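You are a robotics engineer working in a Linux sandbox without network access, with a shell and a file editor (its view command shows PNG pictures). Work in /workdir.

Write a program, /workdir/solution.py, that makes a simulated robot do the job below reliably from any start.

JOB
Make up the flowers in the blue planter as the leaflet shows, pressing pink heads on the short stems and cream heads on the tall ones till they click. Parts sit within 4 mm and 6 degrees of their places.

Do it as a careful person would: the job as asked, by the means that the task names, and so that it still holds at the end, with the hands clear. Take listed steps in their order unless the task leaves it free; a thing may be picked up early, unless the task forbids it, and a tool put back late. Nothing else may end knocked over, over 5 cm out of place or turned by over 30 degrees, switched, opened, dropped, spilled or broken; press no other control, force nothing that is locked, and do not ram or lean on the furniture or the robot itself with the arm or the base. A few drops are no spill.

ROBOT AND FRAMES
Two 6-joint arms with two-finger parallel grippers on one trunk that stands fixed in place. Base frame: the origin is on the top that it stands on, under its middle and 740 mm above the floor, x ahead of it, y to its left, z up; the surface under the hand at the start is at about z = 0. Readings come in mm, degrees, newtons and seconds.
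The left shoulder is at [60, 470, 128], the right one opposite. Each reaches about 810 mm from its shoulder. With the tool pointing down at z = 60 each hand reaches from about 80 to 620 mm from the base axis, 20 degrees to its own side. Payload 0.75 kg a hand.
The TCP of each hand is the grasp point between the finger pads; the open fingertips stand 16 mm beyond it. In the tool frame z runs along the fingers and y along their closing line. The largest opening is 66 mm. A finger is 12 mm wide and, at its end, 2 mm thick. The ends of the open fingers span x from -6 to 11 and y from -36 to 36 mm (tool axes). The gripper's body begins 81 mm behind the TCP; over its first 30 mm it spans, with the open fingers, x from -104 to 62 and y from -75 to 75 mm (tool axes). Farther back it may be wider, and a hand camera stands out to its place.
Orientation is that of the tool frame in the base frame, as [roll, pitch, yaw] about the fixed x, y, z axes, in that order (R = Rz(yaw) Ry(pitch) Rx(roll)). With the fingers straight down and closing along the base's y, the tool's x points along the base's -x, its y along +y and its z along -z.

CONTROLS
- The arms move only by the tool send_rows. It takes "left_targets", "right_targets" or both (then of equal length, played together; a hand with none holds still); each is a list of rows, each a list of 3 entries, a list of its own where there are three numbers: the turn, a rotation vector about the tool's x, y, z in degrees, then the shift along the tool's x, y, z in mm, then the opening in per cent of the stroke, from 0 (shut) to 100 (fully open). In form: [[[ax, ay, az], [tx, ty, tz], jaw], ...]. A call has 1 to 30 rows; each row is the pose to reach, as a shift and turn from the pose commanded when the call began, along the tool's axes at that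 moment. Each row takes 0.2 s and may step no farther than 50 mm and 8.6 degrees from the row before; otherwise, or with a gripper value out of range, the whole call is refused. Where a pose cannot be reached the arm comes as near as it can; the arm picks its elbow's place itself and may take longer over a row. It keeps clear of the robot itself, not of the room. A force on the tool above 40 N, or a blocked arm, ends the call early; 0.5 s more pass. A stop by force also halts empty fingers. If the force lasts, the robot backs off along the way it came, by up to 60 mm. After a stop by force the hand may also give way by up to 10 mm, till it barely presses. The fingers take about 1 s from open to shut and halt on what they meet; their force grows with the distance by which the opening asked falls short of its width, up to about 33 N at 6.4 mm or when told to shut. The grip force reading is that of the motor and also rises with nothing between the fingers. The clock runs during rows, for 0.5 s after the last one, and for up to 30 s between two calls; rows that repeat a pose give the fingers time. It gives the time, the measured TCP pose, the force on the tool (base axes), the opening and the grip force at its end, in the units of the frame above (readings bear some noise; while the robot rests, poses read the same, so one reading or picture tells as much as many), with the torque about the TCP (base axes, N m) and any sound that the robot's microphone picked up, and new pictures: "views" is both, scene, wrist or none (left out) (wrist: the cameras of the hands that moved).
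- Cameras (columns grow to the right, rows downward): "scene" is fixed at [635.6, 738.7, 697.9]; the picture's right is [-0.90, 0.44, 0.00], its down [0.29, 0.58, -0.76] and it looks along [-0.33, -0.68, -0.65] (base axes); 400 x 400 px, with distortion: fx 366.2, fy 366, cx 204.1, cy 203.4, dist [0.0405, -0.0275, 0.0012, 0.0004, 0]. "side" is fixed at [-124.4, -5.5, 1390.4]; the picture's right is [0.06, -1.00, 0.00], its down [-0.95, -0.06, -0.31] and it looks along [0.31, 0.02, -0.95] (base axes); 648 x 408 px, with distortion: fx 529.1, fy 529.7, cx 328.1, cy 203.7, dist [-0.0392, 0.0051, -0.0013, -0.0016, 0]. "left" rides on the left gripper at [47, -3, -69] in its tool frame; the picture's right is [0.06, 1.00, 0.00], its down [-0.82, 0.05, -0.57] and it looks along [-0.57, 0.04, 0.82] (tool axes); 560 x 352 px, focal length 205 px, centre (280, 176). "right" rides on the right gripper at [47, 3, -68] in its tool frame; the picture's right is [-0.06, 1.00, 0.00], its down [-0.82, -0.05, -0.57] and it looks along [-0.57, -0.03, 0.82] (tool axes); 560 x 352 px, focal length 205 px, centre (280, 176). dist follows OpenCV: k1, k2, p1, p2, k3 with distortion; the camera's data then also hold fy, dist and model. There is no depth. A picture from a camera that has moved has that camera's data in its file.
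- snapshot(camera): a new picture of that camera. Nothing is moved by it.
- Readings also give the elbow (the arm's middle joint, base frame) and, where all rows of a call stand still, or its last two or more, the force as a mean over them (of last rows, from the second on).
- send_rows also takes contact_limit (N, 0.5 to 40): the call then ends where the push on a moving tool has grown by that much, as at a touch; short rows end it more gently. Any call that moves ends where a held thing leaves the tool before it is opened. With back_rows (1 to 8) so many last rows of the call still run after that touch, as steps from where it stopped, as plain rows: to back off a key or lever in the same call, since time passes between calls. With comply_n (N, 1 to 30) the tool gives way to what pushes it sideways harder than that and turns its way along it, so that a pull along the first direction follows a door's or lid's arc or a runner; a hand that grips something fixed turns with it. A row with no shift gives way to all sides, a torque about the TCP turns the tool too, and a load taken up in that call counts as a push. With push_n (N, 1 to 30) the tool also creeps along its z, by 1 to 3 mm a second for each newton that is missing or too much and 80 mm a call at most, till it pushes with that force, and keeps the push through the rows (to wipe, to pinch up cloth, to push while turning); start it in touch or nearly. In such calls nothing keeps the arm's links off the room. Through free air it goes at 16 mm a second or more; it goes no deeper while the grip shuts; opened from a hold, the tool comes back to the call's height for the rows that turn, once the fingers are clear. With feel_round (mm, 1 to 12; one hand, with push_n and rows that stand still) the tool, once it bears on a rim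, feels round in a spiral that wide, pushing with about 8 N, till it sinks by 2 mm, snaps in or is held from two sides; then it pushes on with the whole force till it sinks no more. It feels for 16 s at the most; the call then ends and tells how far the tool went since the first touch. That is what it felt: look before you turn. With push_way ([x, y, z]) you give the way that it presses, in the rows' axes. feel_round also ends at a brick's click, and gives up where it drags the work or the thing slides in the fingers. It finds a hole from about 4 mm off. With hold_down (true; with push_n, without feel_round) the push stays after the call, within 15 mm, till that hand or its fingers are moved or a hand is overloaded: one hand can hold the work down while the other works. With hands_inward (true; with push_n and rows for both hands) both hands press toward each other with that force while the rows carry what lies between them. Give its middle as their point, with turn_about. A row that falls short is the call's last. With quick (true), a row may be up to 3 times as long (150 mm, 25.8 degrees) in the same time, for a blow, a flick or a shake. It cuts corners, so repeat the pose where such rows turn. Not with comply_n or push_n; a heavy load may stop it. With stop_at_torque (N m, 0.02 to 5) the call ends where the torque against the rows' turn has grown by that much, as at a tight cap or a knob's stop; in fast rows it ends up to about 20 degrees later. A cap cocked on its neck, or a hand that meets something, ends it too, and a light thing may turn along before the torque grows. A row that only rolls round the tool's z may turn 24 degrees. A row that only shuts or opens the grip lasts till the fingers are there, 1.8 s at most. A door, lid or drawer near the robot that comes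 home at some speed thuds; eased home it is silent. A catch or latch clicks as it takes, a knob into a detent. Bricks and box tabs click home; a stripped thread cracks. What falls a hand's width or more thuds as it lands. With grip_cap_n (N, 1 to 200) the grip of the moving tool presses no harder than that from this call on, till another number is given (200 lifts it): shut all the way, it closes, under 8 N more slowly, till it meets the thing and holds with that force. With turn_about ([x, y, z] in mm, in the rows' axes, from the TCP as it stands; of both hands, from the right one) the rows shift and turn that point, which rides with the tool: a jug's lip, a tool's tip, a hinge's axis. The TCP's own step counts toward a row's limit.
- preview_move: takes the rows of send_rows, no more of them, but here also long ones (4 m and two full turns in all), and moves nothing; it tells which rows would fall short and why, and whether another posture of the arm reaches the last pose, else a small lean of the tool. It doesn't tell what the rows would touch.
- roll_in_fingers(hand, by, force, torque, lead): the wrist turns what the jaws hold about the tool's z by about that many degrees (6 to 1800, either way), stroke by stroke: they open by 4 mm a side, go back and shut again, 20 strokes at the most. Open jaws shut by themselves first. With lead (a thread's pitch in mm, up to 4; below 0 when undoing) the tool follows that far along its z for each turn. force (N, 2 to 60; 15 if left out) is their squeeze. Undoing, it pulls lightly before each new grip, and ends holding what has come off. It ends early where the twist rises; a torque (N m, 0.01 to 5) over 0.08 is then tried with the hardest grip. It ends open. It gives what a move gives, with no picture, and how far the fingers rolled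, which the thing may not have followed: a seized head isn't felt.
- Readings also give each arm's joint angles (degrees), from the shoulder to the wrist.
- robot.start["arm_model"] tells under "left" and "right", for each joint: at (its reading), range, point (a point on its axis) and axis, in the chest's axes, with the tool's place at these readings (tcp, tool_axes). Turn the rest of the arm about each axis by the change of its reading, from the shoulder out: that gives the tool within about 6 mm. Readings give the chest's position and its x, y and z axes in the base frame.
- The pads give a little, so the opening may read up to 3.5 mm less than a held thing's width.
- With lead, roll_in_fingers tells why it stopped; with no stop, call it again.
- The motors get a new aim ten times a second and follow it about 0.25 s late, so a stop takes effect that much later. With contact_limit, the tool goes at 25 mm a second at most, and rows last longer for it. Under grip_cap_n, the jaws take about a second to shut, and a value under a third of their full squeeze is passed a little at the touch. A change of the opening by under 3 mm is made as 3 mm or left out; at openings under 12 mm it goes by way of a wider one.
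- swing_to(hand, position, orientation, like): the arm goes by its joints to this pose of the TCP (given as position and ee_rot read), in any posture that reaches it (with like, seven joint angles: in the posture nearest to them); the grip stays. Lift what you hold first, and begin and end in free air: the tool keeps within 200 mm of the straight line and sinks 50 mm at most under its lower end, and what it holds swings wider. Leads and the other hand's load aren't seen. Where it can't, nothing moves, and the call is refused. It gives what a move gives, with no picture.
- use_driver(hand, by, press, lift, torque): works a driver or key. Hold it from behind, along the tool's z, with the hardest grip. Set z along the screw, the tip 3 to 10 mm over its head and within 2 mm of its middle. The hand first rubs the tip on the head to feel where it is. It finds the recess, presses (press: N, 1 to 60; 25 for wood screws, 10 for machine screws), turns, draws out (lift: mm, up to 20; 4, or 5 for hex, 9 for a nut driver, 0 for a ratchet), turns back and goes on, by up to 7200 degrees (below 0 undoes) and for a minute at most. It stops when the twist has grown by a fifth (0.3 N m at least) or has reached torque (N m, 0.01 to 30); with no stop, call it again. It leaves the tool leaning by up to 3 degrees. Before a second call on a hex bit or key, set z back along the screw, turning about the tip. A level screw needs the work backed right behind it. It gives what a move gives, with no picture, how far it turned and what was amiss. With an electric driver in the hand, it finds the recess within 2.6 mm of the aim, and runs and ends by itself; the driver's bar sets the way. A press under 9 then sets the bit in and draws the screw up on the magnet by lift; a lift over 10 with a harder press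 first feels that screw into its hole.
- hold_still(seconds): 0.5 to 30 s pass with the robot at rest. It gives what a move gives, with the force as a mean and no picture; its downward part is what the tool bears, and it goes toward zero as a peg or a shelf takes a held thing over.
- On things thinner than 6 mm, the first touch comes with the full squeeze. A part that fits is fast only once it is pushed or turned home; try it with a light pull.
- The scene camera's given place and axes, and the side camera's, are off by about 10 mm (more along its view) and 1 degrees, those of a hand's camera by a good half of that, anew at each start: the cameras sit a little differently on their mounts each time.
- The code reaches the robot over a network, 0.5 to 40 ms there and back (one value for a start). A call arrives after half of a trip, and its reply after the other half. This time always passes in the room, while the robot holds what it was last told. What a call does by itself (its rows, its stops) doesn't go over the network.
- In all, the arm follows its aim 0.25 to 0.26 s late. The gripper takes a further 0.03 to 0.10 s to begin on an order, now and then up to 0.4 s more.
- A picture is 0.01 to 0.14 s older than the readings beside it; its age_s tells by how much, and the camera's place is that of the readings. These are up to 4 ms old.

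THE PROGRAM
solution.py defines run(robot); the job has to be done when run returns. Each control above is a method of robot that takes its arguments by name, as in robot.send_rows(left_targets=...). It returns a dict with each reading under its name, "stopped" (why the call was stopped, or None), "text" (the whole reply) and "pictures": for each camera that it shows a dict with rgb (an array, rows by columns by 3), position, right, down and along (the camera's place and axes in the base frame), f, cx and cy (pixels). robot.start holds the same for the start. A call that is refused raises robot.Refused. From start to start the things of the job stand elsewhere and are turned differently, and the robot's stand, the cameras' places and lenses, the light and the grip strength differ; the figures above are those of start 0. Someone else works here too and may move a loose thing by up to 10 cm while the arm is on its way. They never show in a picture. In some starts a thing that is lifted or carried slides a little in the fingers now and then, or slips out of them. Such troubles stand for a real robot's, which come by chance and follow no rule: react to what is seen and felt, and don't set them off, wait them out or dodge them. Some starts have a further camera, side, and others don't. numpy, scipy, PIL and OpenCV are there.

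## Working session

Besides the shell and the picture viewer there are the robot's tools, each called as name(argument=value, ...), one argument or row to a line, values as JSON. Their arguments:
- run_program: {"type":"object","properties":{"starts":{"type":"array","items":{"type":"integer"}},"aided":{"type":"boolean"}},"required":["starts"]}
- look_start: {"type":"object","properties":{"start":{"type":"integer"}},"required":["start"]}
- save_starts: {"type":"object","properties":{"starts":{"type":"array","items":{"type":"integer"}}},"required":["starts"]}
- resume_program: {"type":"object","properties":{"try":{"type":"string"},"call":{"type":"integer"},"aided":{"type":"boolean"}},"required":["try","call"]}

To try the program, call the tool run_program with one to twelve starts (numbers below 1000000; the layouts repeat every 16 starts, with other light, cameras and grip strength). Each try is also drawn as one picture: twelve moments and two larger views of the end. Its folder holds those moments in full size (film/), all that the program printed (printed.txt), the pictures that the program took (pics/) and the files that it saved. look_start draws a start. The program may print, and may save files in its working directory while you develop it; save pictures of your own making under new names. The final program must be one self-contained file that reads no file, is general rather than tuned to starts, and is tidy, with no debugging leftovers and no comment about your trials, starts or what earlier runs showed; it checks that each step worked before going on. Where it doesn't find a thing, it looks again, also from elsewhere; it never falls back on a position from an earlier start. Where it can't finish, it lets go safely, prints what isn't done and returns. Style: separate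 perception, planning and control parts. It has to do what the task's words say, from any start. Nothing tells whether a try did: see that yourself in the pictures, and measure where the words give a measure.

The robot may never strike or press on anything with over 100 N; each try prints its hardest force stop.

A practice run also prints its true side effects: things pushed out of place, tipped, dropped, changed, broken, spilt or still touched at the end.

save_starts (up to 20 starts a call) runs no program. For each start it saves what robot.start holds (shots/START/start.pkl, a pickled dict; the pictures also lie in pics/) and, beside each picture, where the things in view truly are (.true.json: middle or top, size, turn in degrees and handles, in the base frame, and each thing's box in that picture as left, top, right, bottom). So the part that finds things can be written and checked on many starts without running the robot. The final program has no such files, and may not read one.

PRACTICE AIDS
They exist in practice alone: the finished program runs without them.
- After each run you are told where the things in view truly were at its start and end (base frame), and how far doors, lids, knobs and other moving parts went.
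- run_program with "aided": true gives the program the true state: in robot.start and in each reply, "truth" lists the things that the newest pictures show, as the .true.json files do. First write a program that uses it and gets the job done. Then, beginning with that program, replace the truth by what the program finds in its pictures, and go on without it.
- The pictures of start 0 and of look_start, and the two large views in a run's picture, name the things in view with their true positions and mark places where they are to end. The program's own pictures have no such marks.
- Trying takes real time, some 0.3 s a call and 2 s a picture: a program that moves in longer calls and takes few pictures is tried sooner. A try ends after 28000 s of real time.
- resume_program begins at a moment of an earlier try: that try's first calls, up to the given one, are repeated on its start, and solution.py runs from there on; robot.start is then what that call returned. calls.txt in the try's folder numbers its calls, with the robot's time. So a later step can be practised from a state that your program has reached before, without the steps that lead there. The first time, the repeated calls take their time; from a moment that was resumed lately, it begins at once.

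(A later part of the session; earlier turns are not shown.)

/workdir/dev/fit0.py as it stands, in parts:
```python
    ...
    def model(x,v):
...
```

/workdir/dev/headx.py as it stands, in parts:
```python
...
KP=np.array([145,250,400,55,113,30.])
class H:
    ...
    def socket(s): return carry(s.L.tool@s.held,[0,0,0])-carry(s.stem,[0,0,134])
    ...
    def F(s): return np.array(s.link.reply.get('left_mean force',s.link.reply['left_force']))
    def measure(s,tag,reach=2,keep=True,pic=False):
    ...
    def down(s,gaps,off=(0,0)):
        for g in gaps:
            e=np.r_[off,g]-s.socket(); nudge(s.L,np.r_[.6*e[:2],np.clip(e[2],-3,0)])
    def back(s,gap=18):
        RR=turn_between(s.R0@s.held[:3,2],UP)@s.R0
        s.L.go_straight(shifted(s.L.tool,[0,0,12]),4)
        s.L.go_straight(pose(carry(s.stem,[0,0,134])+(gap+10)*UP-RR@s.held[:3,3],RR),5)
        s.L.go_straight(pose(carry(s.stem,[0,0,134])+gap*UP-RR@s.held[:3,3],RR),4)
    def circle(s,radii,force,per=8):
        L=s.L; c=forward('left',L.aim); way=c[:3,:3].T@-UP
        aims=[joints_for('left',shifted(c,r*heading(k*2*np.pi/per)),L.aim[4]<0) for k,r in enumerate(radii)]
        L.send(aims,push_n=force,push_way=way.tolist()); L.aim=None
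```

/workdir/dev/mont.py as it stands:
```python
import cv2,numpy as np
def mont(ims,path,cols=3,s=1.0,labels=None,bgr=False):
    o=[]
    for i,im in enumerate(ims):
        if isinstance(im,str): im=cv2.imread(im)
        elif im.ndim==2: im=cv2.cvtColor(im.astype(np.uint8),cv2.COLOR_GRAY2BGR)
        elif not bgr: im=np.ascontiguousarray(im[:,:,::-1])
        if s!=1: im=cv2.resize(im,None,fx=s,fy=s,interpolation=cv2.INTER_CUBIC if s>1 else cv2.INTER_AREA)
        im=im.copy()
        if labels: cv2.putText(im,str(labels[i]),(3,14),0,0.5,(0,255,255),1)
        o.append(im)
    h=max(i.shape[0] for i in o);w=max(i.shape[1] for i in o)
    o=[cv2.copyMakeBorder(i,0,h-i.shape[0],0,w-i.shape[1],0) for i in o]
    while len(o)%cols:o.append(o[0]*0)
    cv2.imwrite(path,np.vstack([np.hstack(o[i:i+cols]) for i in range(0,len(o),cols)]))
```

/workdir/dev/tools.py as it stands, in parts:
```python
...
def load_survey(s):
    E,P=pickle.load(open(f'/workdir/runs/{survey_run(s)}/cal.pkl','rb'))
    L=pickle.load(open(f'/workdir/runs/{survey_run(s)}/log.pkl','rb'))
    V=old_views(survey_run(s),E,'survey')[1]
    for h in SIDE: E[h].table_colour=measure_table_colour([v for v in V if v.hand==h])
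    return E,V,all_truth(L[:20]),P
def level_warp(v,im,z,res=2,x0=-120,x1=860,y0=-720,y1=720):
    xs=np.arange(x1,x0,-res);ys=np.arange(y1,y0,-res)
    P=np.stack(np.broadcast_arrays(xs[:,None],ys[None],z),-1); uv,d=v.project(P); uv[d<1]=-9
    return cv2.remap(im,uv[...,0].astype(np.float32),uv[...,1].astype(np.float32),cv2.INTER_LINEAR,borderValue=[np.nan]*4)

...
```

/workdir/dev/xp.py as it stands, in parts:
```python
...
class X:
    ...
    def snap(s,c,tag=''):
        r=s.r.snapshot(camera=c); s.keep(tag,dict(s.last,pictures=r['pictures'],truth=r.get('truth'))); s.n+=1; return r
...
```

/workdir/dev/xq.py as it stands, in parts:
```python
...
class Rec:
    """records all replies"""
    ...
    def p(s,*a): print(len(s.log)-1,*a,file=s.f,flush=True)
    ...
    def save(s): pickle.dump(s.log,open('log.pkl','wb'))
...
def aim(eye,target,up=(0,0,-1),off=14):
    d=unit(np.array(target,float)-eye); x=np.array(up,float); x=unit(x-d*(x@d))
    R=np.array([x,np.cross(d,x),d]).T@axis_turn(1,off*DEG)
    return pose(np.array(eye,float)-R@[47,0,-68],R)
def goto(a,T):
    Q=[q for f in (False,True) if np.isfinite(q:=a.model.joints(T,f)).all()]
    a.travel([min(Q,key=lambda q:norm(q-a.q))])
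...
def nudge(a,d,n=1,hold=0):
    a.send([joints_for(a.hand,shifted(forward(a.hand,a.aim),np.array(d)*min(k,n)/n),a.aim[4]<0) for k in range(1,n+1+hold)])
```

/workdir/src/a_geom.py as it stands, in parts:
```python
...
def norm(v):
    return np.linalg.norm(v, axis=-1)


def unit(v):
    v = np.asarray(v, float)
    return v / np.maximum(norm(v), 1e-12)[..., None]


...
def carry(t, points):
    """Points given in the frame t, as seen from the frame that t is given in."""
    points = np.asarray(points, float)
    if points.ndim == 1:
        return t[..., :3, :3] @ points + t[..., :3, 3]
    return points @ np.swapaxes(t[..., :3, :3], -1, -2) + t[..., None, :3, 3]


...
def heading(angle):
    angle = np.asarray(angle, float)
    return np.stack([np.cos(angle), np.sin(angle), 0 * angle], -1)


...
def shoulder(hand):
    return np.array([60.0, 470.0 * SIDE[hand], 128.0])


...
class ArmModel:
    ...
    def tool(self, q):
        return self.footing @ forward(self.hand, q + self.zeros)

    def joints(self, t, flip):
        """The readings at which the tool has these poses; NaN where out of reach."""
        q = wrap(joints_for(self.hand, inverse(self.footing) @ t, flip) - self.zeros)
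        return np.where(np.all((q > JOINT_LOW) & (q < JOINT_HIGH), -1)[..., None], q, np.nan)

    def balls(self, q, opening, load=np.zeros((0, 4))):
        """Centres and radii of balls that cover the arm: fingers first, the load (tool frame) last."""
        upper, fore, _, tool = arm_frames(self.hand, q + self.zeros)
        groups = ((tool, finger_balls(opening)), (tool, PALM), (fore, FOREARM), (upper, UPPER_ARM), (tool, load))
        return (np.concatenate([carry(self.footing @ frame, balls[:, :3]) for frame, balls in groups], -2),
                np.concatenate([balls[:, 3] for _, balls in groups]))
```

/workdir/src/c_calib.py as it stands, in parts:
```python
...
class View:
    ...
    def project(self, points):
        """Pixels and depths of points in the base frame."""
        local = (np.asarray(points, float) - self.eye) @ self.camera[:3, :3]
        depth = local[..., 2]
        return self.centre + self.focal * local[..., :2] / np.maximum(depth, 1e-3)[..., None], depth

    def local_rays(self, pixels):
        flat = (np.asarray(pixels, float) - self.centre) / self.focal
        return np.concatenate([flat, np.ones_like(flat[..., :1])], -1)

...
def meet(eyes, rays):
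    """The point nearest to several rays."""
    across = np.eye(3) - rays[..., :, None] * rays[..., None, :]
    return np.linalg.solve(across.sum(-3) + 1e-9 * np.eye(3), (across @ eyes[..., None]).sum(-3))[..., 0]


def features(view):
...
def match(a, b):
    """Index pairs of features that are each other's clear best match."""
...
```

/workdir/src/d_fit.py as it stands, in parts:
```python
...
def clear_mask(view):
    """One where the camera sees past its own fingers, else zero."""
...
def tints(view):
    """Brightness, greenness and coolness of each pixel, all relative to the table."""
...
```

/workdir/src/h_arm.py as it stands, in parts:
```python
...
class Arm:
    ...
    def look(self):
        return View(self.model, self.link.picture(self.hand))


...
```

resume_program(
  try="022_start0",
  call=140,
  aided=true,
)

```text
start 0: the program ran to its end; ended at 232 s after 37 calls; force stops 1, the hardest at 41 N; side effects: none; picture: runs/023_start0/film.png
truly, at the start (base frame, mm): blue stoneware planter middle [212.0, 35.0, 22.0], turned -92.0 degrees; drilled oak block middle [437.0, 46.0, 25.0], turned -91.0 degrees; leaf sprig middle [250.0, -300.0, 26.0], turned 5.0 degrees; leaf sprig middle [344.0, -43.0, 26.0], turned 87.0 degrees; leaf sprig middle [541.0, -31.0, 26.0], turned -13.0 degrees; leaf sprig middle [550.0, -167.0, 26.0], turned -177.0 degrees; short flower stem middle [393.0, -172.0, 73.0], turned -86.0 degrees; short flower stem middle [398.0, -237.0, 73.0], turned -86.0 degrees; short flower stem middle [403.0, -303.0, 73.0], turned -86.0 degrees; tall flower stem middle [448.0, -137.0, 97.0], turned -86.0 degrees; tall flower stem middle [453.0, -203.0, 97.0], turned -86.0 degrees; tall flower stem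 middle [458.0, -268.0, 97.0], turned -86.0 degrees; tall flower stem middle [463.0, -333.0, 97.0], turned -86.0 degrees; pink flower head middle [171.0, 300.0, 20.0], turned 136.0 degrees; pink flower head middle [366.0, 465.0, 30.0], turned 89.0 degrees; pink flower head middle [433.0, 474.0, 30.0], turned 81.0 degrees
truly, at the end (base frame, mm): blue stoneware planter middle [213.0, 32.0, 22.0], turned -91.0 degrees; drilled oak block middle [213.0, 31.0, 33.0], turned -91.0 degrees; leaf sprig middle [194.0, -74.0, 69.0], turned 123.0 degrees; leaf sprig middle [344.0, -31.0, 26.0], turned 88.0 degrees; leaf sprig middle [541.0, -31.0, 26.0], turned -13.0 degrees; leaf sprig middle [550.0, -167.0, 26.0], turned -177.0 degrees; short flower stem middle [197.0, 31.0, 75.0], turned -35.0 degrees; short flower stem middle [398.0, -237.0, 73.0], turned -86.0 degrees; short flower stem middle [403.0, -303.0, 73.0], turned -86.0 degrees; tall flower stem middle [448.0, -137.0, 97.0], turned -86.0 degrees; tall flower stem middle [453.0, -203.0, 97.0], turned -86.0 degrees; tall flower stem middle [458.0, -268.0, 97.0], turned -86.0 degrees; tall flower stem middle [463.0, -333.0, 97.0], turned -86.0 degrees; pink flower head middle [198.0, 31.0, 153.0], turned 154.0 degrees; pink flower head middle [366.0, 465.0, 30.0], turned 89.0 degrees; pink flower head middle [433.0, 474.0, 30.0], turned 81.0 degrees
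```

```bash
cd /workdir; cut -c1-200 runs/023_start0/out.txt | sed 's/flower //' | head -120
```

```text
1 in [-0.97 -1.43 -1.34] [ 0.  -0.4  1.7]
2 in [-0.97 -1.33 -1.24] [ 0.8 -0.3 -0.1]
3 in [-0.86 -1.68 -1.14] [ 0.7 -3.   1.1]
4 in [-0.61 -2.14 -1.52] [ 0.6 -3.5  4.9]
5 in [-0.59 -2.6  -2.51] [ 1.4 -3.6  6.7]
6 4 [1.31, -3.55, 9.56] [ 0.2  -0.21 -0.47] [-0.26 -0.18  0.03] [-0.3  -2.95 -2.99]
7      T pink head [197.0, 29.0, 159.0] 154.0 2 [138.0, 179.0]
8 8 [0.06, -0.26, 9.62] [-0.09  1.09 -0.6 ] [-0.07 -0.12  0.03] [-0.62 -1.55 -3.11]
9      T pink head [196.0, 30.0, 158.0] 154.0 2 [137.0, 179.0]
10 12 [0.96, -2.11, 11.55] [-0.09  0.99 -0.7 ] [-0.07 -0.12  0.03] [-0.62 -1.65 -3.21]
11      T pink head [196.0, 30.0, 158.0] 154.0 2 [137.0, 179.0]
12 16 [0.96, -1.82, 13.86] [-0.29  1.67 -1.52] [ 0.12 -0.06  0.03] [-0.85 -0.86 -4.03]
13      T pink head [196.0, 30.0, 157.0] 154.0 2 [137.0, 178.0]
14 20 [0.45, -1.2, 16.18] [-0.48  2.56 -1.95] [ 0.31 -0.01  0.03] [-1.07  0.13 -4.45]
15      T pink head [196.0, 31.0, 157.0] 154.0 2 [136.0, 178.0]
16 24 [-0.31, 1.24, 17.2] [-0.58  2.86 -2.46] [0.41 0.02 0.03] [-1.18  0.48 -4.96]
17      T pink head [196.0, 31.0, 157.0] 154.0 2 [136.0, 178.0]
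18 28 [-0.53, 1.36, 19.67] [-0.78  3.25 -2.88] [0.6  0.08 0.02] [-1.41  0.97 -5.37]
19      T pink head [195.0, 32.0, 156.0] 154.0 2 [135.0, 177.0]
20    ! send_rows {'heard': 'snap'}
20 32 [0.85, -2.37, 25.0] [-0.95  4.1  -6.22] [ 0.86  0.25 -0.  ] [-1.68  1.97 -8.7 ]
21      T pink head [195.0, 32.0, 153.0] 154.0 2 [132.0, 174.0]
22 36 [-0.25, 1.44, 26.39] [-0.75  4.   -6.32] [ 0.86  0.25 -0.  ] [-1.48  1.87 -8.8 ]
23      T pink head [195.0, 32.0, 153.0] 154.0 2 [132.0, 174.0]
24 40 [0.0, 0.78, 30.72] [-0.66  3.9  -6.32] [0.89 0.17 0.12] [-1.35  1.78 -8.8 ]
25      T pink head [195.0, 32.0, 153.0] 154.0 2 [132.0, 173.0]
26 45 [0.34, 0.64, 35.6] [-0.56  4.1  -6.32] [0.89 0.17 0.12] [-1.24  1.98 -8.8 ]
27      T pink head [195.0, 32.0, 153.0] 154.0 2 [132.0, 173.0]
28    ! send_rows {'stopped': 'stopped in row 4 (left hand): the force on the tool passed its limit at 41 N (the readings are from after the stop); the commanded pose is now the measured one'}
28 50 [0.86, -0.3, 40.29] [-0.66  3.7  -6.01] [0.79 0.13 0.02] [-1.33  1.53 -8.49]
29      T pink head [196.0, 32.0, 153.0] 154.0 2 [132.0, 174.0]
29 []
31    M end off [-0.28  0.59 -8.13] peg [197.39  30.07 143.68] head tilt [0.3  0.94] 0.8 0.7
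35      T short stem [197.0, 31.0, 75.0] -35.0 0 [8.0, 142.0]
35      T pink head [198.0, 31.0, 153.0] 154.0 2 [132.0, 174.0]
```

```bash
cd /workdir
cat > solution.py <<'EOF'
import sys; sys.path.insert(0,'/workdir/dev')
from headx import *
def run(robot):
    x=Rec(robot)
    try: go(x)
    finally: x.save()
def go(x):
    h=H(x); L=h.L; R=h.R; link=h.link; top=carry(h.stem,[0,0,134]); rng=np.random.default_rng(2)
    h.back()
    goto(R,aim(top+[150,-10,10],top+[0,0,-5])); h.measure('a',4,pic=True); h.measure('a',2)
    goto(R,aim(top+[110,-110,10],top+[0,0,-5])); h.measure('b',4,pic=True); h.measure('b',2)
    goto(R,aim(top+[20,-150,10],top+[0,0,-5])); h.measure('c',4,pic=True); h.measure('c',2)
    goto(R,aim(top+[110,-110,10],top+[0,0,-5])); goto(R,aim(top+[150,-10,10],top+[0,0,-5]))
    for k in range(16):
        off=heading(rng.uniform(0,7))[:2]*(.6+.15*k)
        h.measure(f'h{k}',3); h.down((14,11,8,5.5,3.5),off)
        if h.socket()[2]>4.5: h.down((3.5,),off)
        h.measure(f'g{k}',2)
        for j in range(12):
            s=h.socket(); nudge(L,np.r_[.4*(off-s[:2])*(s[2]>2.5),-.9],1,1)
            if h.F[2]>5.5 or h.socket()[2]<0.3: break
        x.p(k,'TAP want',off,'before',s,'after',h.socket(),h.F)
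        h.measure(f't{k}',keep=False,pic=True)
        h.back()
        st=Fit(SHAPES['short stem'],h.stem,[R.look()],[.5,.5,15,2,2,.1],pivot=[0,0,30],above=62).run(4)
        t=x.snapshot(camera='side')['truth']; t=t['things'] if isinstance(t,dict) else t
        z=[a['foot_top_z'][0] for a in t if 'short' in a['name'] and a['centre'][0]<300]
        if z and z[0]>10: x.p('stuck',z); break
EOF
```

```text
(no output)
```

resume_program(
  try="021_start0",
  call=121,
  aided=true,
)

```text
start 0: the program crashed; ended at 197 s after 4 calls; force stops 0; side effects: fl pink0 is still touched; picture: runs/024_start0/film.png
truly, at the start (base frame, mm): blue stoneware planter middle [212.0, 35.0, 22.0], turned -92.0 degrees; drilled oak block middle [437.0, 46.0, 25.0], turned -91.0 degrees; leaf sprig middle [250.0, -300.0, 26.0], turned 5.0 degrees; leaf sprig middle [344.0, -43.0, 26.0], turned 87.0 degrees; leaf sprig middle [541.0, -31.0, 26.0], turned -13.0 degrees; leaf sprig middle [550.0, -167.0, 26.0], turned -177.0 degrees; short flower stem middle [393.0, -172.0, 73.0], turned -86.0 degrees; short flower stem middle [398.0, -237.0, 73.0], turned -86.0 degrees; short flower stem middle [403.0, -303.0, 73.0], turned -86.0 degrees; tall flower stem middle [448.0, -137.0, 97.0], turned -86.0 degrees; tall flower stem middle [453.0, -203.0, 97.0], turned -86.0 degrees; tall flower stem middle [458.0, -268.0, 97.0], turned -86.0 degrees; tall flower stem middle [463.0, -333.0, 97.0], turned -86.0 degrees; pink flower head middle [171.0, 300.0, 20.0], turned 136.0 degrees; pink flower head middle [366.0, 465.0, 30.0], turned 89.0 degrees; pink flower head middle [433.0, 474.0, 30.0], turned 81.0 degrees
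truly, at the end (base frame, mm): blue stoneware planter middle [213.0, 32.0, 22.0], turned -91.0 degrees; drilled oak block middle [213.0, 31.0, 33.0], turned -91.0 degrees; leaf sprig middle [194.0, -74.0, 69.0], turned 123.0 degrees; leaf sprig middle [344.0, -31.0, 26.0], turned 88.0 degrees; leaf sprig middle [541.0, -31.0, 26.0], turned -13.0 degrees; leaf sprig middle [550.0, -167.0, 26.0], turned -177.0 degrees; short flower stem middle [197.0, 31.0, 75.0], turned -34.0 degrees; short flower stem middle [398.0, -237.0, 73.0], turned -86.0 degrees; short flower stem middle [403.0, -303.0, 73.0], turned -86.0 degrees; tall flower stem middle [448.0, -137.0, 97.0], turned -86.0 degrees; tall flower stem middle [453.0, -203.0, 97.0], turned -86.0 degrees; tall flower stem middle [458.0, -268.0, 97.0], turned -86.0 degrees; tall flower stem middle [463.0, -333.0, 97.0], turned -86.0 degrees; pink flower head middle [199.0, 31.0, 182.0], turned 154.0 degrees; pink flower head middle [366.0, 465.0, 30.0], turned 89.0 degrees; pink flower head middle [433.0, 474.0, 30.0], turned 81.0 degrees
Traceback (most recent call last):
  File "solution.py", line 5, in run
    try: go(x)
         ~~^^^
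  File "solution.py", line 10, in go
    goto(R,aim(top+[150,-10,10],top+[0,0,-5])); h.measure('a',4,pic=True); h.measure('a',2)
    ~~~~^^^^^^^^^^^^^^^^^^^^^^^^^^^^^^^^^^^^^^
  File "/workdir/dev/xq.py", line 28, in goto
    a.travel([min(Q,key=lambda q:norm(q-a.q))])
              ~~~^^^^^^^^^^^^^^^^^^^^^^^^^^^^
ValueError: min() iterable argument is empty
```

```bash
cd /workdir; cut -c1-200 runs/024_start0/out.txt | sed 's/flower //' | head -120
```

```text
(no output)
```

```bash
cd /workdir; python - <<'EOF'
s=open('solution.py').read()
a=s.index("    goto(R,aim(top+[150,-10,10]"); b=s.index("    for k in range(16):")
s=s[:a]+'''    h.measure('a',4,pic=True); h.measure('a',2); V=[R.look()]
    goto(R,aim(top+[20,-150,30],top+[0,0,-5])); h.measure('b',4,pic=True); h.measure('b',2); V.append(R.look())
    goto(R,aim(top+[-60,-140,40],top+[0,0,-5])); h.measure('c',4,pic=True); h.measure('c',2); V.append(R.look())
    V.append(L.look())
    for W in (V,V[:3],[V[0],V[2]]):
        a=Fit(SHAPES['pink head'],h.held,W,[2,2,2,4,4,.1],pivot=[0,0,26],axes=h.held[:3,:3],carrier=h.carrier).run(2)
        b=Fit(SHAPES['short stem'],h.stem,W,[.5,.5,2,2,2,.1],pivot=[0,0,30],above=62).run(2)
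        x.p('ALL',carry(L.tool@a.frame,[0,0,0])-carry(b.frame,[0,0,134]),a.frame[:3,3],carry(b.frame,[0,0,134]))
'''+s[b:]
open('solution.py','w').write(s)
EOF
```

```text
(no output)
```

resume_program(
  try="021_start0",
  call=121,
  aided=true,
)

```text
start 0: the program ran to its end; ended at 420 s after 375 calls; force stops 0; side effects: fl pink0 is still touched; picture: runs/025_start0/film.png
truly, at the start (base frame, mm): blue stoneware planter middle [212.0, 35.0, 22.0], turned -92.0 degrees; drilled oak block middle [437.0, 46.0, 25.0], turned -91.0 degrees; leaf sprig middle [250.0, -300.0, 26.0], turned 5.0 degrees; leaf sprig middle [344.0, -43.0, 26.0], turned 87.0 degrees; leaf sprig middle [541.0, -31.0, 26.0], turned -13.0 degrees; leaf sprig middle [550.0, -167.0, 26.0], turned -177.0 degrees; short flower stem middle [393.0, -172.0, 73.0], turned -86.0 degrees; short flower stem middle [398.0, -237.0, 73.0], turned -86.0 degrees; short flower stem middle [403.0, -303.0, 73.0], turned -86.0 degrees; tall flower stem middle [448.0, -137.0, 97.0], turned -86.0 degrees; tall flower stem middle [453.0, -203.0, 97.0], turned -86.0 degrees; tall flower stem middle [458.0, -268.0, 97.0], turned -86.0 degrees; tall flower stem middle [463.0, -333.0, 97.0], turned -86.0 degrees; pink flower head middle [171.0, 300.0, 20.0], turned 136.0 degrees; pink flower head middle [366.0, 465.0, 30.0], turned 89.0 degrees; pink flower head middle [433.0, 474.0, 30.0], turned 81.0 degrees
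truly, at the end (base frame, mm): blue stoneware planter middle [213.0, 32.0, 22.0], turned -91.0 degrees; drilled oak block middle [213.0, 31.0, 33.0], turned -91.0 degrees; leaf sprig middle [194.0, -74.0, 69.0], turned 123.0 degrees; leaf sprig middle [344.0, -31.0, 26.0], turned 88.0 degrees; leaf sprig middle [541.0, -31.0, 26.0], turned -13.0 degrees; leaf sprig middle [550.0, -167.0, 26.0], turned -177.0 degrees; short flower stem middle [197.0, 31.0, 75.0], turned -34.0 degrees; short flower stem middle [398.0, -237.0, 73.0], turned -86.0 degrees; short flower stem middle [403.0, -303.0, 73.0], turned -86.0 degrees; tall flower stem middle [448.0, -137.0, 97.0], turned -86.0 degrees; tall flower stem middle [453.0, -203.0, 97.0], turned -86.0 degrees; tall flower stem middle [458.0, -268.0, 97.0], turned -86.0 degrees; tall flower stem middle [463.0, -333.0, 97.0], turned -86.0 degrees; pink flower head middle [197.0, 30.0, 181.0], turned 155.0 degrees; pink flower head middle [366.0, 465.0, 30.0], turned 89.0 degrees; pink flower head middle [433.0, 474.0, 30.0], turned 81.0 degrees
```

```bash
cd /workdir; cut -c1-200 runs/025_start0/out.txt | sed 's/flower //' | head -120
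```

```text
6    M a off [ 0.63  0.11 19.72] peg [198.73  29.05 143.63] head tilt [0.14 0.34] 0.8 1.0
8    M a off [ 0.72  0.04 19.54] peg [198.68  29.01 143.67] head tilt [0.17 0.32] 0.82 1.0
13    M b off [ 0.76  0.69 18.42] peg [198.76  29.66 143.98] head tilt [ 0.69 -0.44] 0.85 1.0
15    M b off [ 0.79  0.79 18.33] peg [198.79  29.58 144.06] head tilt [ 0.59 -0.5 ] 0.85 1.0
19    M c off [ 0.86  0.61 17.62] peg [198.72  28.71 143.88] head tilt [0.45 1.04] 0.81 1.0
21    M c off [ 0.87  0.44 17.43] peg [198.71  28.71 143.98] head tilt [0.46 1.21] 0.8 0.99
23 ALL [ 0.86  0.51 17.57] [10.12  0.36 29.54] [198.83  28.87 144.04]
23 ALL [ 0.8   0.52 17.66] [10.07  0.34 29.36] [198.88  28.86 144.13]
23 ALL [ 0.93  0.53 17.55] [10.08  0.38 29.55] [198.79  28.82 144.05]
25    M h0 off [ 0.83  0.36 17.52] peg [198.7   28.74 143.86] head tilt [0.5  1.26] 0.82 0.99
33    M g0 off [-0.46  0.15  4.47] peg [198.82  28.85 143.96] head tilt [-0.3   1.21] 0.8 0.91
37 0 TAP want [-0.15  0.58] before [-0.57  0.16  1.76] after [-0.55 -0.11  0.27] [ 0.4 -0.5  1.9]
39    M t0 off [-0.43  0.5   0.46] peg [198.73  28.53 143.98] head tilt [-0.49  1.11] 0.77 0.85
46    M h1 off [-0.39 -1.68 18.08] peg [198.71  28.67 143.69] head tilt [1.25 0.47] 0.83 0.99
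53    M g1 off [-0.08  1.19  4.11] peg [198.8   28.79 144.04] head tilt [1.01 0.17] 0.83 0.89
58 1 TAP want [-0.37  0.65] before [0.1  0.66 0.92] after [-0.1   0.55  0.22] [ 0.7 -0.3  1.6]
60    M t1 off [0.24 1.72 0.53] peg [198.83  28.03 144.05] head tilt [0.   0.18] 0.77 0.84
67    M h2 off [ 0.39  0.18 19.77] peg [198.71  28.37 144.18] head tilt [0.08 0.55] 0.82 0.96
75    M g2 off [0.34 0.5  5.77] peg [198.77  28.23 144.4 ] head tilt [-0.49  0.6 ] 0.79 0.93
87 2 TAP want [ 0.75 -0.5 ] before [ 1.48 -1.06  2.02] after [ 1.49 -1.41  1.63] [ 0.4 -1.9  1.8]
89    M t2 off [ 1.42 -1.42  1.81] peg [198.75  28.46 144.37] head tilt [-0.61  1.33] 0.78 0.9
96    M h3 off [ 0.43 -1.31 18.46] peg [198.73  28.62 144.2 ] head tilt [0.47 0.19] 0.83 0.99
103    M g3 off [0.38 2.04 1.15] peg [198.99  28.86 144.31] head tilt [ 0.49 -0.45] 0.81 0.85
106 3 TAP want [0.84 0.63] before [0.59 1.58 0.65] after [0.74 0.94 0.06] [-1.  -0.1  1.8]
108    M t3 off [1.18 1.33 0.03] peg [198.89  28.41 144.3 ] head tilt [-0.32 -0.22] 0.82 0.84
115    M h4 off [-0.23 -1.14 20.6 ] peg [198.96  28.79 144.06] head tilt [0.83 0.99] 0.83 0.99
123    M g4 off [-0.85  0.03  3.85] peg [198.78  28.37 144.25] head tilt [0.41 1.11] 0.82 0.9
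131 4 TAP want [-0.59 -1.05] before [-0.5  -1.36  0.97] after [-0.59 -1.52  0.08] [ 1.5 -2.   6.3]
133    M t4 off [-0.93 -1.09  0.19] peg [199.04  28.24 144.25] head tilt [0.37 1.14] 0.79 0.85
140    M h5 off [-0.38 -1.79 21.51] peg [198.88  29.23 144.16] head tilt [0.37 0.62] 0.82 0.99
148    M g5 off [ 1.38 -1.63  2.45] peg [198.94  29.33 144.63] head tilt [ 0.78 -0.19] 0.78 0.91
150 5 TAP want [ 0.51 -1.25] before [ 0.95 -0.86  0.33] after [ 1.07 -1.11 -0.06] [0.4 0.3 1.2]
152    M t5 off [ 1.49 -0.46 -0.04] peg [198.81  28.91 144.64] head tilt [ 0.2 -0.7] 0.77 0.85
159    M h6 off [-0.33  0.55 19.07] peg [198.63  28.56 144.54] head tilt [-0.07  1.11] 0.82 0.99
167    M g6 off [0.17 2.37 2.37] peg [198.81  28.86 144.71] head tilt [-0.25  1.18] 0.79 0.86
173 6 TAP want [0.38 1.45] before [0.31 1.49 0.39] after [0.31 1.39 0.29] [ 0.3 -0.6  0.8]
175    M t6 off [0.18 1.25 0.1 ] peg [198.86  28.64 144.71] head tilt [-0.23  1.89] 0.81 0.83
182    M h7 off [-0.49 -1.34 19.43] peg [198.8   28.71 144.57] head tilt [-0.11  0.39] 0.84 0.99
189    M g7 off [1.46 1.95 1.56] peg [198.77  28.52 144.89] head tilt [-0.26 -0.2 ] 0.8 0.84
191 7 TAP want [1.53 0.62] before [1.57 2.03 0.36] after [1.68 1.78 0.16] [-0.2 -0.4  1.9]
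193    M t7 off [1.57 1.76 0.23] peg [198.85  28.64 144.88] head tilt [-0.29 -0.22] 0.8 0.83
200    M h8 off [-1.11 -2.93 21.53] peg [198.9   28.93 144.46] head tilt [1.34 0.56] 0.86 0.99
207    M g8 off [0.1  1.98 4.59] peg [198.8   29.01 144.75] head tilt [ 1.1  -0.06] 0.79 0.88
215 8 TAP want [-0.62  1.69] before [-0.14  1.28  0.71] after [-0.14  1.07  0.21] [ 0.2 -0.8  1.6]
217    M t8 off [0.   1.41 0.37] peg [198.81  29.03 144.75] head tilt [ 0.6  -0.12] 0.79 0.83
224    M h9 off [ 0.88 -0.26 19.31] peg [198.59  28.51 144.56] head tilt [-0.63  0.78] 0.81 0.96
232    M g9 off [-0.31 -2.34  3.73] peg [198.74  28.65 144.05] head tilt [-0.53  1.02] 0.81 0.91
237 9 TAP want [-0.21 -1.94] before [-0.49 -2.44  0.33] after [ 0.09 -3.43  0.05] [ 0.3 -1.7  7.5]
239    M t9 off [-0.5  -1.61  0.12] peg [199.42  27.41 144.06] head tilt [-0.88  0.23] 0.78 0.87
246    M h10 off [ 0.18 -1.3  17.4 ] peg [198.72  29.16 144.12] head tilt [0.08 1.14] 0.8 0.99
254    M g10 off [-1.97 -1.06  3.42] peg [198.8   29.17 144.19] head tilt [-0.1   1.47] 0.8 0.91
263 10 TAP want [-1.47 -1.5 ] before [-1.82 -2.24  0.37] after [-1.29 -2.95  0.29] [ 1.9 -5.   6.5]
265    M t10 off [-2.12 -1.12  0.2 ] peg [199.57  27.22 144.2 ] head tilt [-0.32  2.41] 0.81 0.86
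272    M h11 off [-0.25 -1.31 18.56] peg [198.87  29.28 144.18] head tilt [-0.16  0.01] 0.82 0.99
279    M g11 off [1.23 3.01 2.7 ] peg [198.75  28.86 144.55] head tilt [-0.4  -0.82] 0.8 0.85
285 11 TAP want [1.12 1.95] before [1.77 2.48 0.51] after [ 2.    1.52 -0.28] [ 1.4 -1.3  6. ]
287    M t11 off [ 1.52  2.41 -0.25] peg [199.17  28.15 144.55] head tilt [-0.48 -0.67] 0.78 0.82
294    M h12 off [ 1.24 -1.41 19.1 ] peg [198.72  29.62 144.3 ] head tilt [0.45 0.93] 0.84 0.99
301    M g12 off [-2.57  1.17  3.22] peg [198.55  28.94 144.68] head tilt [0.02 0.25] 0.78 0.87
307 12 TAP want [-2.38  0.27] before [-2.28  0.4   0.94] after [-2.28  0.28 -0.27] [ 0.1 -1.5  2.4]
309    M t12 off [-2.6   0.02 -0.28] peg [198.82  29.32 144.7 ] head tilt [-0.14  0.29] 0.79 0.84
316    M h13 off [ 0.66 -1.37 20.47] peg [198.73  29.54 144.19] head tilt [0.4  0.96] 0.82 0.99
323    M g13 off [-0.48 -2.27  4.41] peg [198.67  29.22 144.4 ] head tilt [0.24 0.68] 0.8 0.91
327 13 TAP want [-0.07 -2.55] before [-0.49 -1.66  1.7 ] after [-0.39 -1.78  0.2 ] [-0.4 -1.   4. ]
329    M t13 off [-0.55 -1.39  0.12] peg [198.82  28.98 144.41] head tilt [0.28 0.15] 0.79 0.85
336    M h14 off [ 0.63 -0.35 18.07] peg [198.68  29.39 144.27] head tilt [-0.33  0.61] 0.82 0.99
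344    M g14 off [-2.86  1.35  2.55] peg [198.67  29.21 144.32] head tilt [-0.56  0.2 ] 0.8 0.87
349 14 TAP want [-2.66  0.49] before [-3.64  1.02  0.46] after [-3.52  0.76  0.06] [ 1.2 -4.5  1.9]
351    M t14 off [-3.63  1.02  0.07] peg [198.7   29.11 144.32] head tilt [-0.49  0.41] 0.8 0.83
358    M h15 off [ 1.17 -2.6  19.27] peg [198.51  29.57 144.21] head tilt [0.57 1.28] 0.83 0.99
365    M g15 off [-1.   -2.12  4.04] peg [198.51  29.31 144.44] head tilt [0.5  0.84] 0.79 0.91
368 15 TAP want [-0.79 -2.74] before [-1.08 -1.66  1.23] after [-0.98 -1.47  0.03] [ 0.1 -0.2  3.1]
370    M t15 off [-1.26 -1.58  0.05] peg [198.76  29.73 144.45] head tilt [0.38 0.44] 0.8 0.85
```

```bash
cd /workdir
cat > dev/t18.py <<'EOF'
from tools import *
def ortho_median(V,z=0,res=2):
    st=[]
    for v in V:
        im=(v.rgb/v.model.table_colour*150).astype(np.float32); im[clear_mask(v)<1]=np.nan
        w=level_warp(v,im,z,res); st.append(w.astype(np.float16))
    return np.array(st)
ims=[]
for s in map(int,sys.argv[1:]):
    E,V,T,P=load_survey(s)
    st=ortho_median(V,2,2.5)
    with np.errstate(all='ignore'):
        import warnings; warnings.simplefilter('ignore'); m=np.nan_to_num(np.nanmedian(st.astype(np.float32),0))
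    ims.append(np.clip(m,0,255).astype(np.uint8)); print(s,len(P),[E[h].table_colour for h in SIDE])
mont(ims,'/workdir/v/a.png',2,1.0,sys.argv[1:])
EOF
cd dev; OMP_NUM_THREADS=1 python t18.py 1 2 3 5 12 13
```

```text
1 277 [array([143., 130., 103.]), array([132., 120.,  96.])]
2 437 [array([156., 140., 108.]), array([162., 142., 109.])]
3 256 [array([143., 131., 105.]), array([226., 205., 165.])]
5 338 [array([150., 133., 107.]), array([144., 129., 104.])]
12 343 [array([111., 101.,  76.]), array([111.,  93.,  67.])]
13 353 [array([139., 120.,  91.]), array([136., 124.,  97.])]
```

View /workdir/v/a.png

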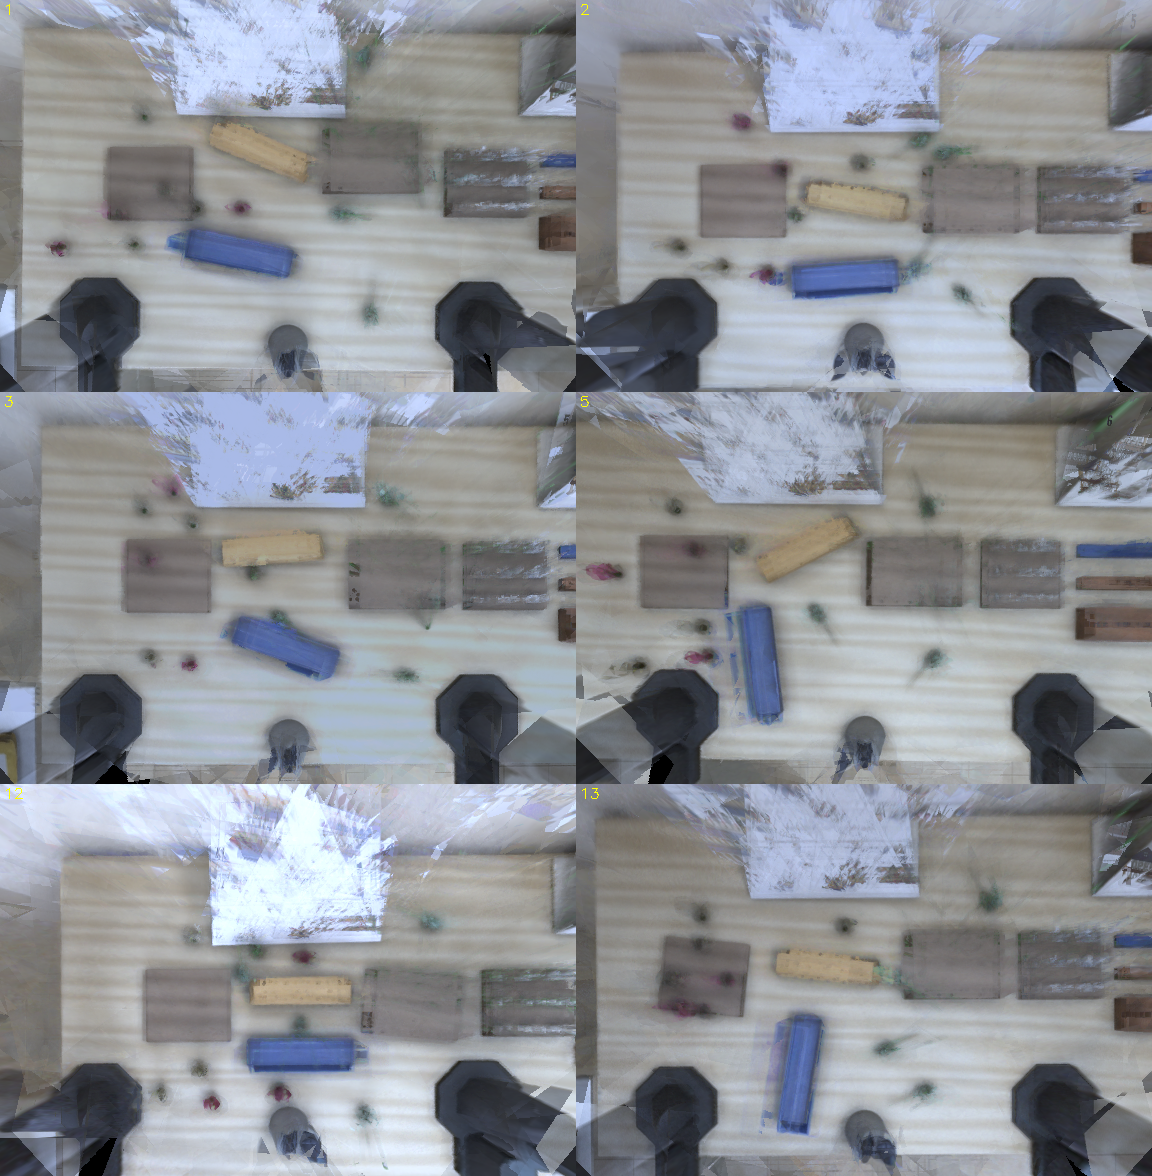

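```bash
cd /workdir; cat > dev/t19.py <<'EOF'
from tools import *
import warnings; warnings.simplefilter('ignore')
LOW=np.array([-100,-800.]); CELL=5.; SHAPE=(200,340)
def open_mask(view):
    mask=(clear_mask(view)>0).astype(np.uint8)
    for hand in SIDE:
        c,r=MODELS[hand].balls(view.joints[hand],40)
        if hand==view.hand: c,r=c[-16:],r[-16:]
        c=np.vstack([c,[shoulder(hand)-z*UP for z in(0,60)]]); r=np.r_[r,55,60]
        px,d=view.project(c)
        for p,dd,rr in zip(px,d,r):
            if dd>rr and np.abs(p).max()<2000: cv2.circle(mask,p.astype(int),int(1.15*rr*view.focal/dd*norm(view.local_rays(p))**.5+2),0,-1)
    return mask
def level_map(view,z,low,cell):
    K=np.array([[view.focal,0,view.centre[0]],[0,view.focal,view.centre[1]],[0,0,1]])
    return K@view.camera[:3,:3].T@np.c_[cell*EY,cell*EX,np.r_[low,z]-view.eye]
def on_plan(view,im,z,low,cell,shape):
    H=level_map(view,z,low,cell)
    out=cv2.warpPerspective(im,H,shape[::-1],flags=cv2.INTER_LINEAR|cv2.WARP_INVERSE_MAP)
    out[H[2,0]*np.arange(shape[1])+H[2,1]*np.arange(shape[0])[:,None]+H[2,2]<30]=0
    return out
def heights(V):
    st=[]
    for v in V:
        im=cv2.GaussianBlur(np.dstack(tints(v)),(0,0),1.0)
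        w=on_plan(v,np.dstack([im,open_mask(v).astype(np.float32)]),0,LOW,CELL,SHAPE)
        st.append(np.where(w[...,3:]>.99,w[...,:3],np.nan))
    st=np.array(st); O=np.nanmedian(st,0); tol=np.array([.2,.045,.09])
    x,y=np.meshgrid(np.linspace(-1,1,SHAPE[0]),np.linspace(-1,1,SHAPE[1]),indexing='ij')
    B=np.stack([x**i*y**j for i in range(4) for j in range(4) if i+j<4],-1)
    M=(norm(O/tol)<1.3)&(np.abs(x+.2)<.55)&(np.abs(y)<.6)
    for _ in range(6):
        bg=B@np.linalg.lstsq(B[M],O[M],rcond=None)[0]
        D=norm((O-bg)/tol); M=ndimage.binary_opening(D<1,np.ones((3,3)))
        lab,n=ndimage.label(M); M=np.isin(lab,np.unique(lab[40:120,60:260]))&M
    S=[(M&(norm((s-bg)/tol)<1.25)).astype(np.uint8) for s in st]
    H=np.zeros(SHAPE,np.float32); solid=~M
    for z in range(5,335,10):
        cnt=np.zeros(SHAPE,np.uint8)
        for v,s in zip(V,S):
            if v.eye[2]>z+40:
                k=v.eye[2]/(v.eye[2]-z); e=(v.eye[:2]-LOW)/CELL
                cnt+=cv2.warpAffine(s,np.array([[k,0,e[1]*(1-k)],[0,k,e[0]*(1-k)]]),SHAPE[::-1],flags=cv2.INTER_NEAREST|cv2.WARP_INVERSE_MAP)
        solid&=cnt<2; H[solid]=z+5
    return O,D,M,H
if __name__=='__main__':
  ims=[]
  for s in map(int,sys.argv[1:]):
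    MODELS,V,T,P=load_survey(s); t=time.process_time()
    O,D,M,H=heights(V); print(s,time.process_time()-t,np.round([v.eye[2] for v in V[::2]]))
    f=lambda a:np.ascontiguousarray(a[::-1,::-1])
    ims+=[f(np.clip(np.nan_to_num(O)*[150,900,450]+128,0,255).astype(np.uint8)),f(np.clip(np.nan_to_num(D)*100,0,255)),f(cv2.applyColorMap(np.clip(np.sqrt(H/330)*255,0,255).astype(np.uint8),cv2.COLORMAP_TURBO)[...,::-1])]
  mont(ims,'/workdir/v/a.png',3,1.15)
EOF
cd dev; OMP_NUM_THREADS=1 python t19.py 1 2 3 5 12
```

```text
1 1.5602644739999998 [384. 415. 426. 352. 385. 378. 352. 386. 389. 379. 365. 402. 368. 340.]
2 1.3269492229999997 [383. 407. 414. 357. 385. 378. 364. 397. 400. 391. 381. 416. 371. 340.]
3 1.313114982 [393. 425. 436. 350. 391. 388. 352. 385. 385. 375. 361. 400. 369. 342.]
5 1.157761656 [405. 436. 447. 364. 404. 399. 363. 403. 404. 396. 381. 418. 380. 348.]
12 1.2666751570000008 [394. 422. 430. 360. 392. 389. 362. 391. 394. 384. 371. 411. 378. 348.]
```

View /workdir/v/a.png

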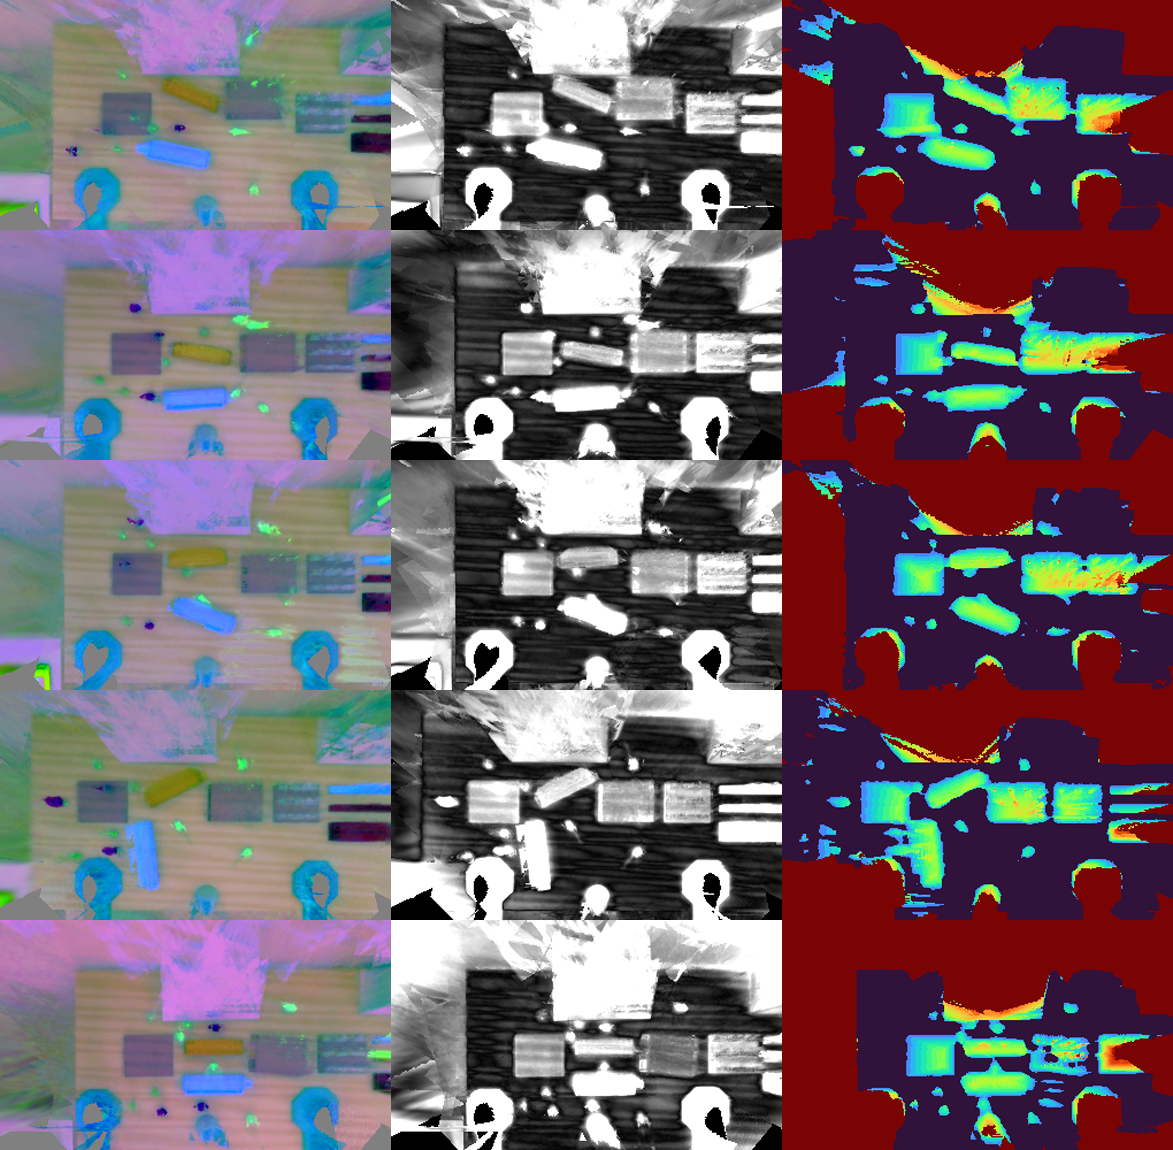

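```bash
cd /workdir; cat > dev/t20.py <<'EOF'
from t19 import *
import t19
def cloud(V):
    out=[]
    for a,b in itertools.combinations(V,2):
        m=match(a,b)
        if len(m)==0: continue
        rays=np.stack([a.rays(features(a)[0][m[:,0]]),b.rays(features(b)[0][m[:,1]])],1); eyes=np.broadcast_to([a.eye,b.eye],rays.shape)
        p=meet(eyes,rays); ok=(norm(unit(p[:,None]-eyes)-rays).max(1)<.003)&((rays[:,0]*rays[:,1]).sum(1)<np.cos(6*DEG))
        out.append(p[ok])
    return np.vstack(out)
ims=[]
for s in map(int,sys.argv[1:]):
    t19.MODELS,V,T,P=load_survey(s); t=time.process_time()
    C=cloud(V); print(s,len(P),len(C),time.process_time()-t)
    O,D,M,H=heights(V)
    im=cv2.resize(np.dstack([np.where(M,60,110).astype(np.uint8)]*3),None,fx=2,fy=2,interpolation=0); sd=np.zeros((400,200,3),np.uint8)
    for Q,r in((C,1),(P,2)):
      for p in Q:
        if p[2]>40:
            c=cv2.applyColorMap(np.array([[np.clip(p[2]/330*255,0,255)]],np.uint8),cv2.COLORMAP_TURBO)[0,0,::-1].tolist()
            cv2.circle(im,((p[:2]-LOW)/2.5)[::-1].astype(int),r,c,-1); cv2.circle(sd,(int(199-p[2]/2.5),int((p[0]+100)/2.5)),r,c,-1)
    ims.append(np.hstack([im[::-1,::-1],sd[::-1,::-1]]))
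mont(ims,'/workdir/v/a.png',2,.7)
EOF
cd dev; OMP_NUM_THREADS=1 python t20.py 1 2 3 5 12 7
```

```text
1 277 2932 4.672550698
2 437 3451 5.841982679000001
3 256 2247 4.540937530000001
5 338 2739 5.468586317000003
12 343 2678 4.575325335999999
7 323 3025 3.9971213379999995
```

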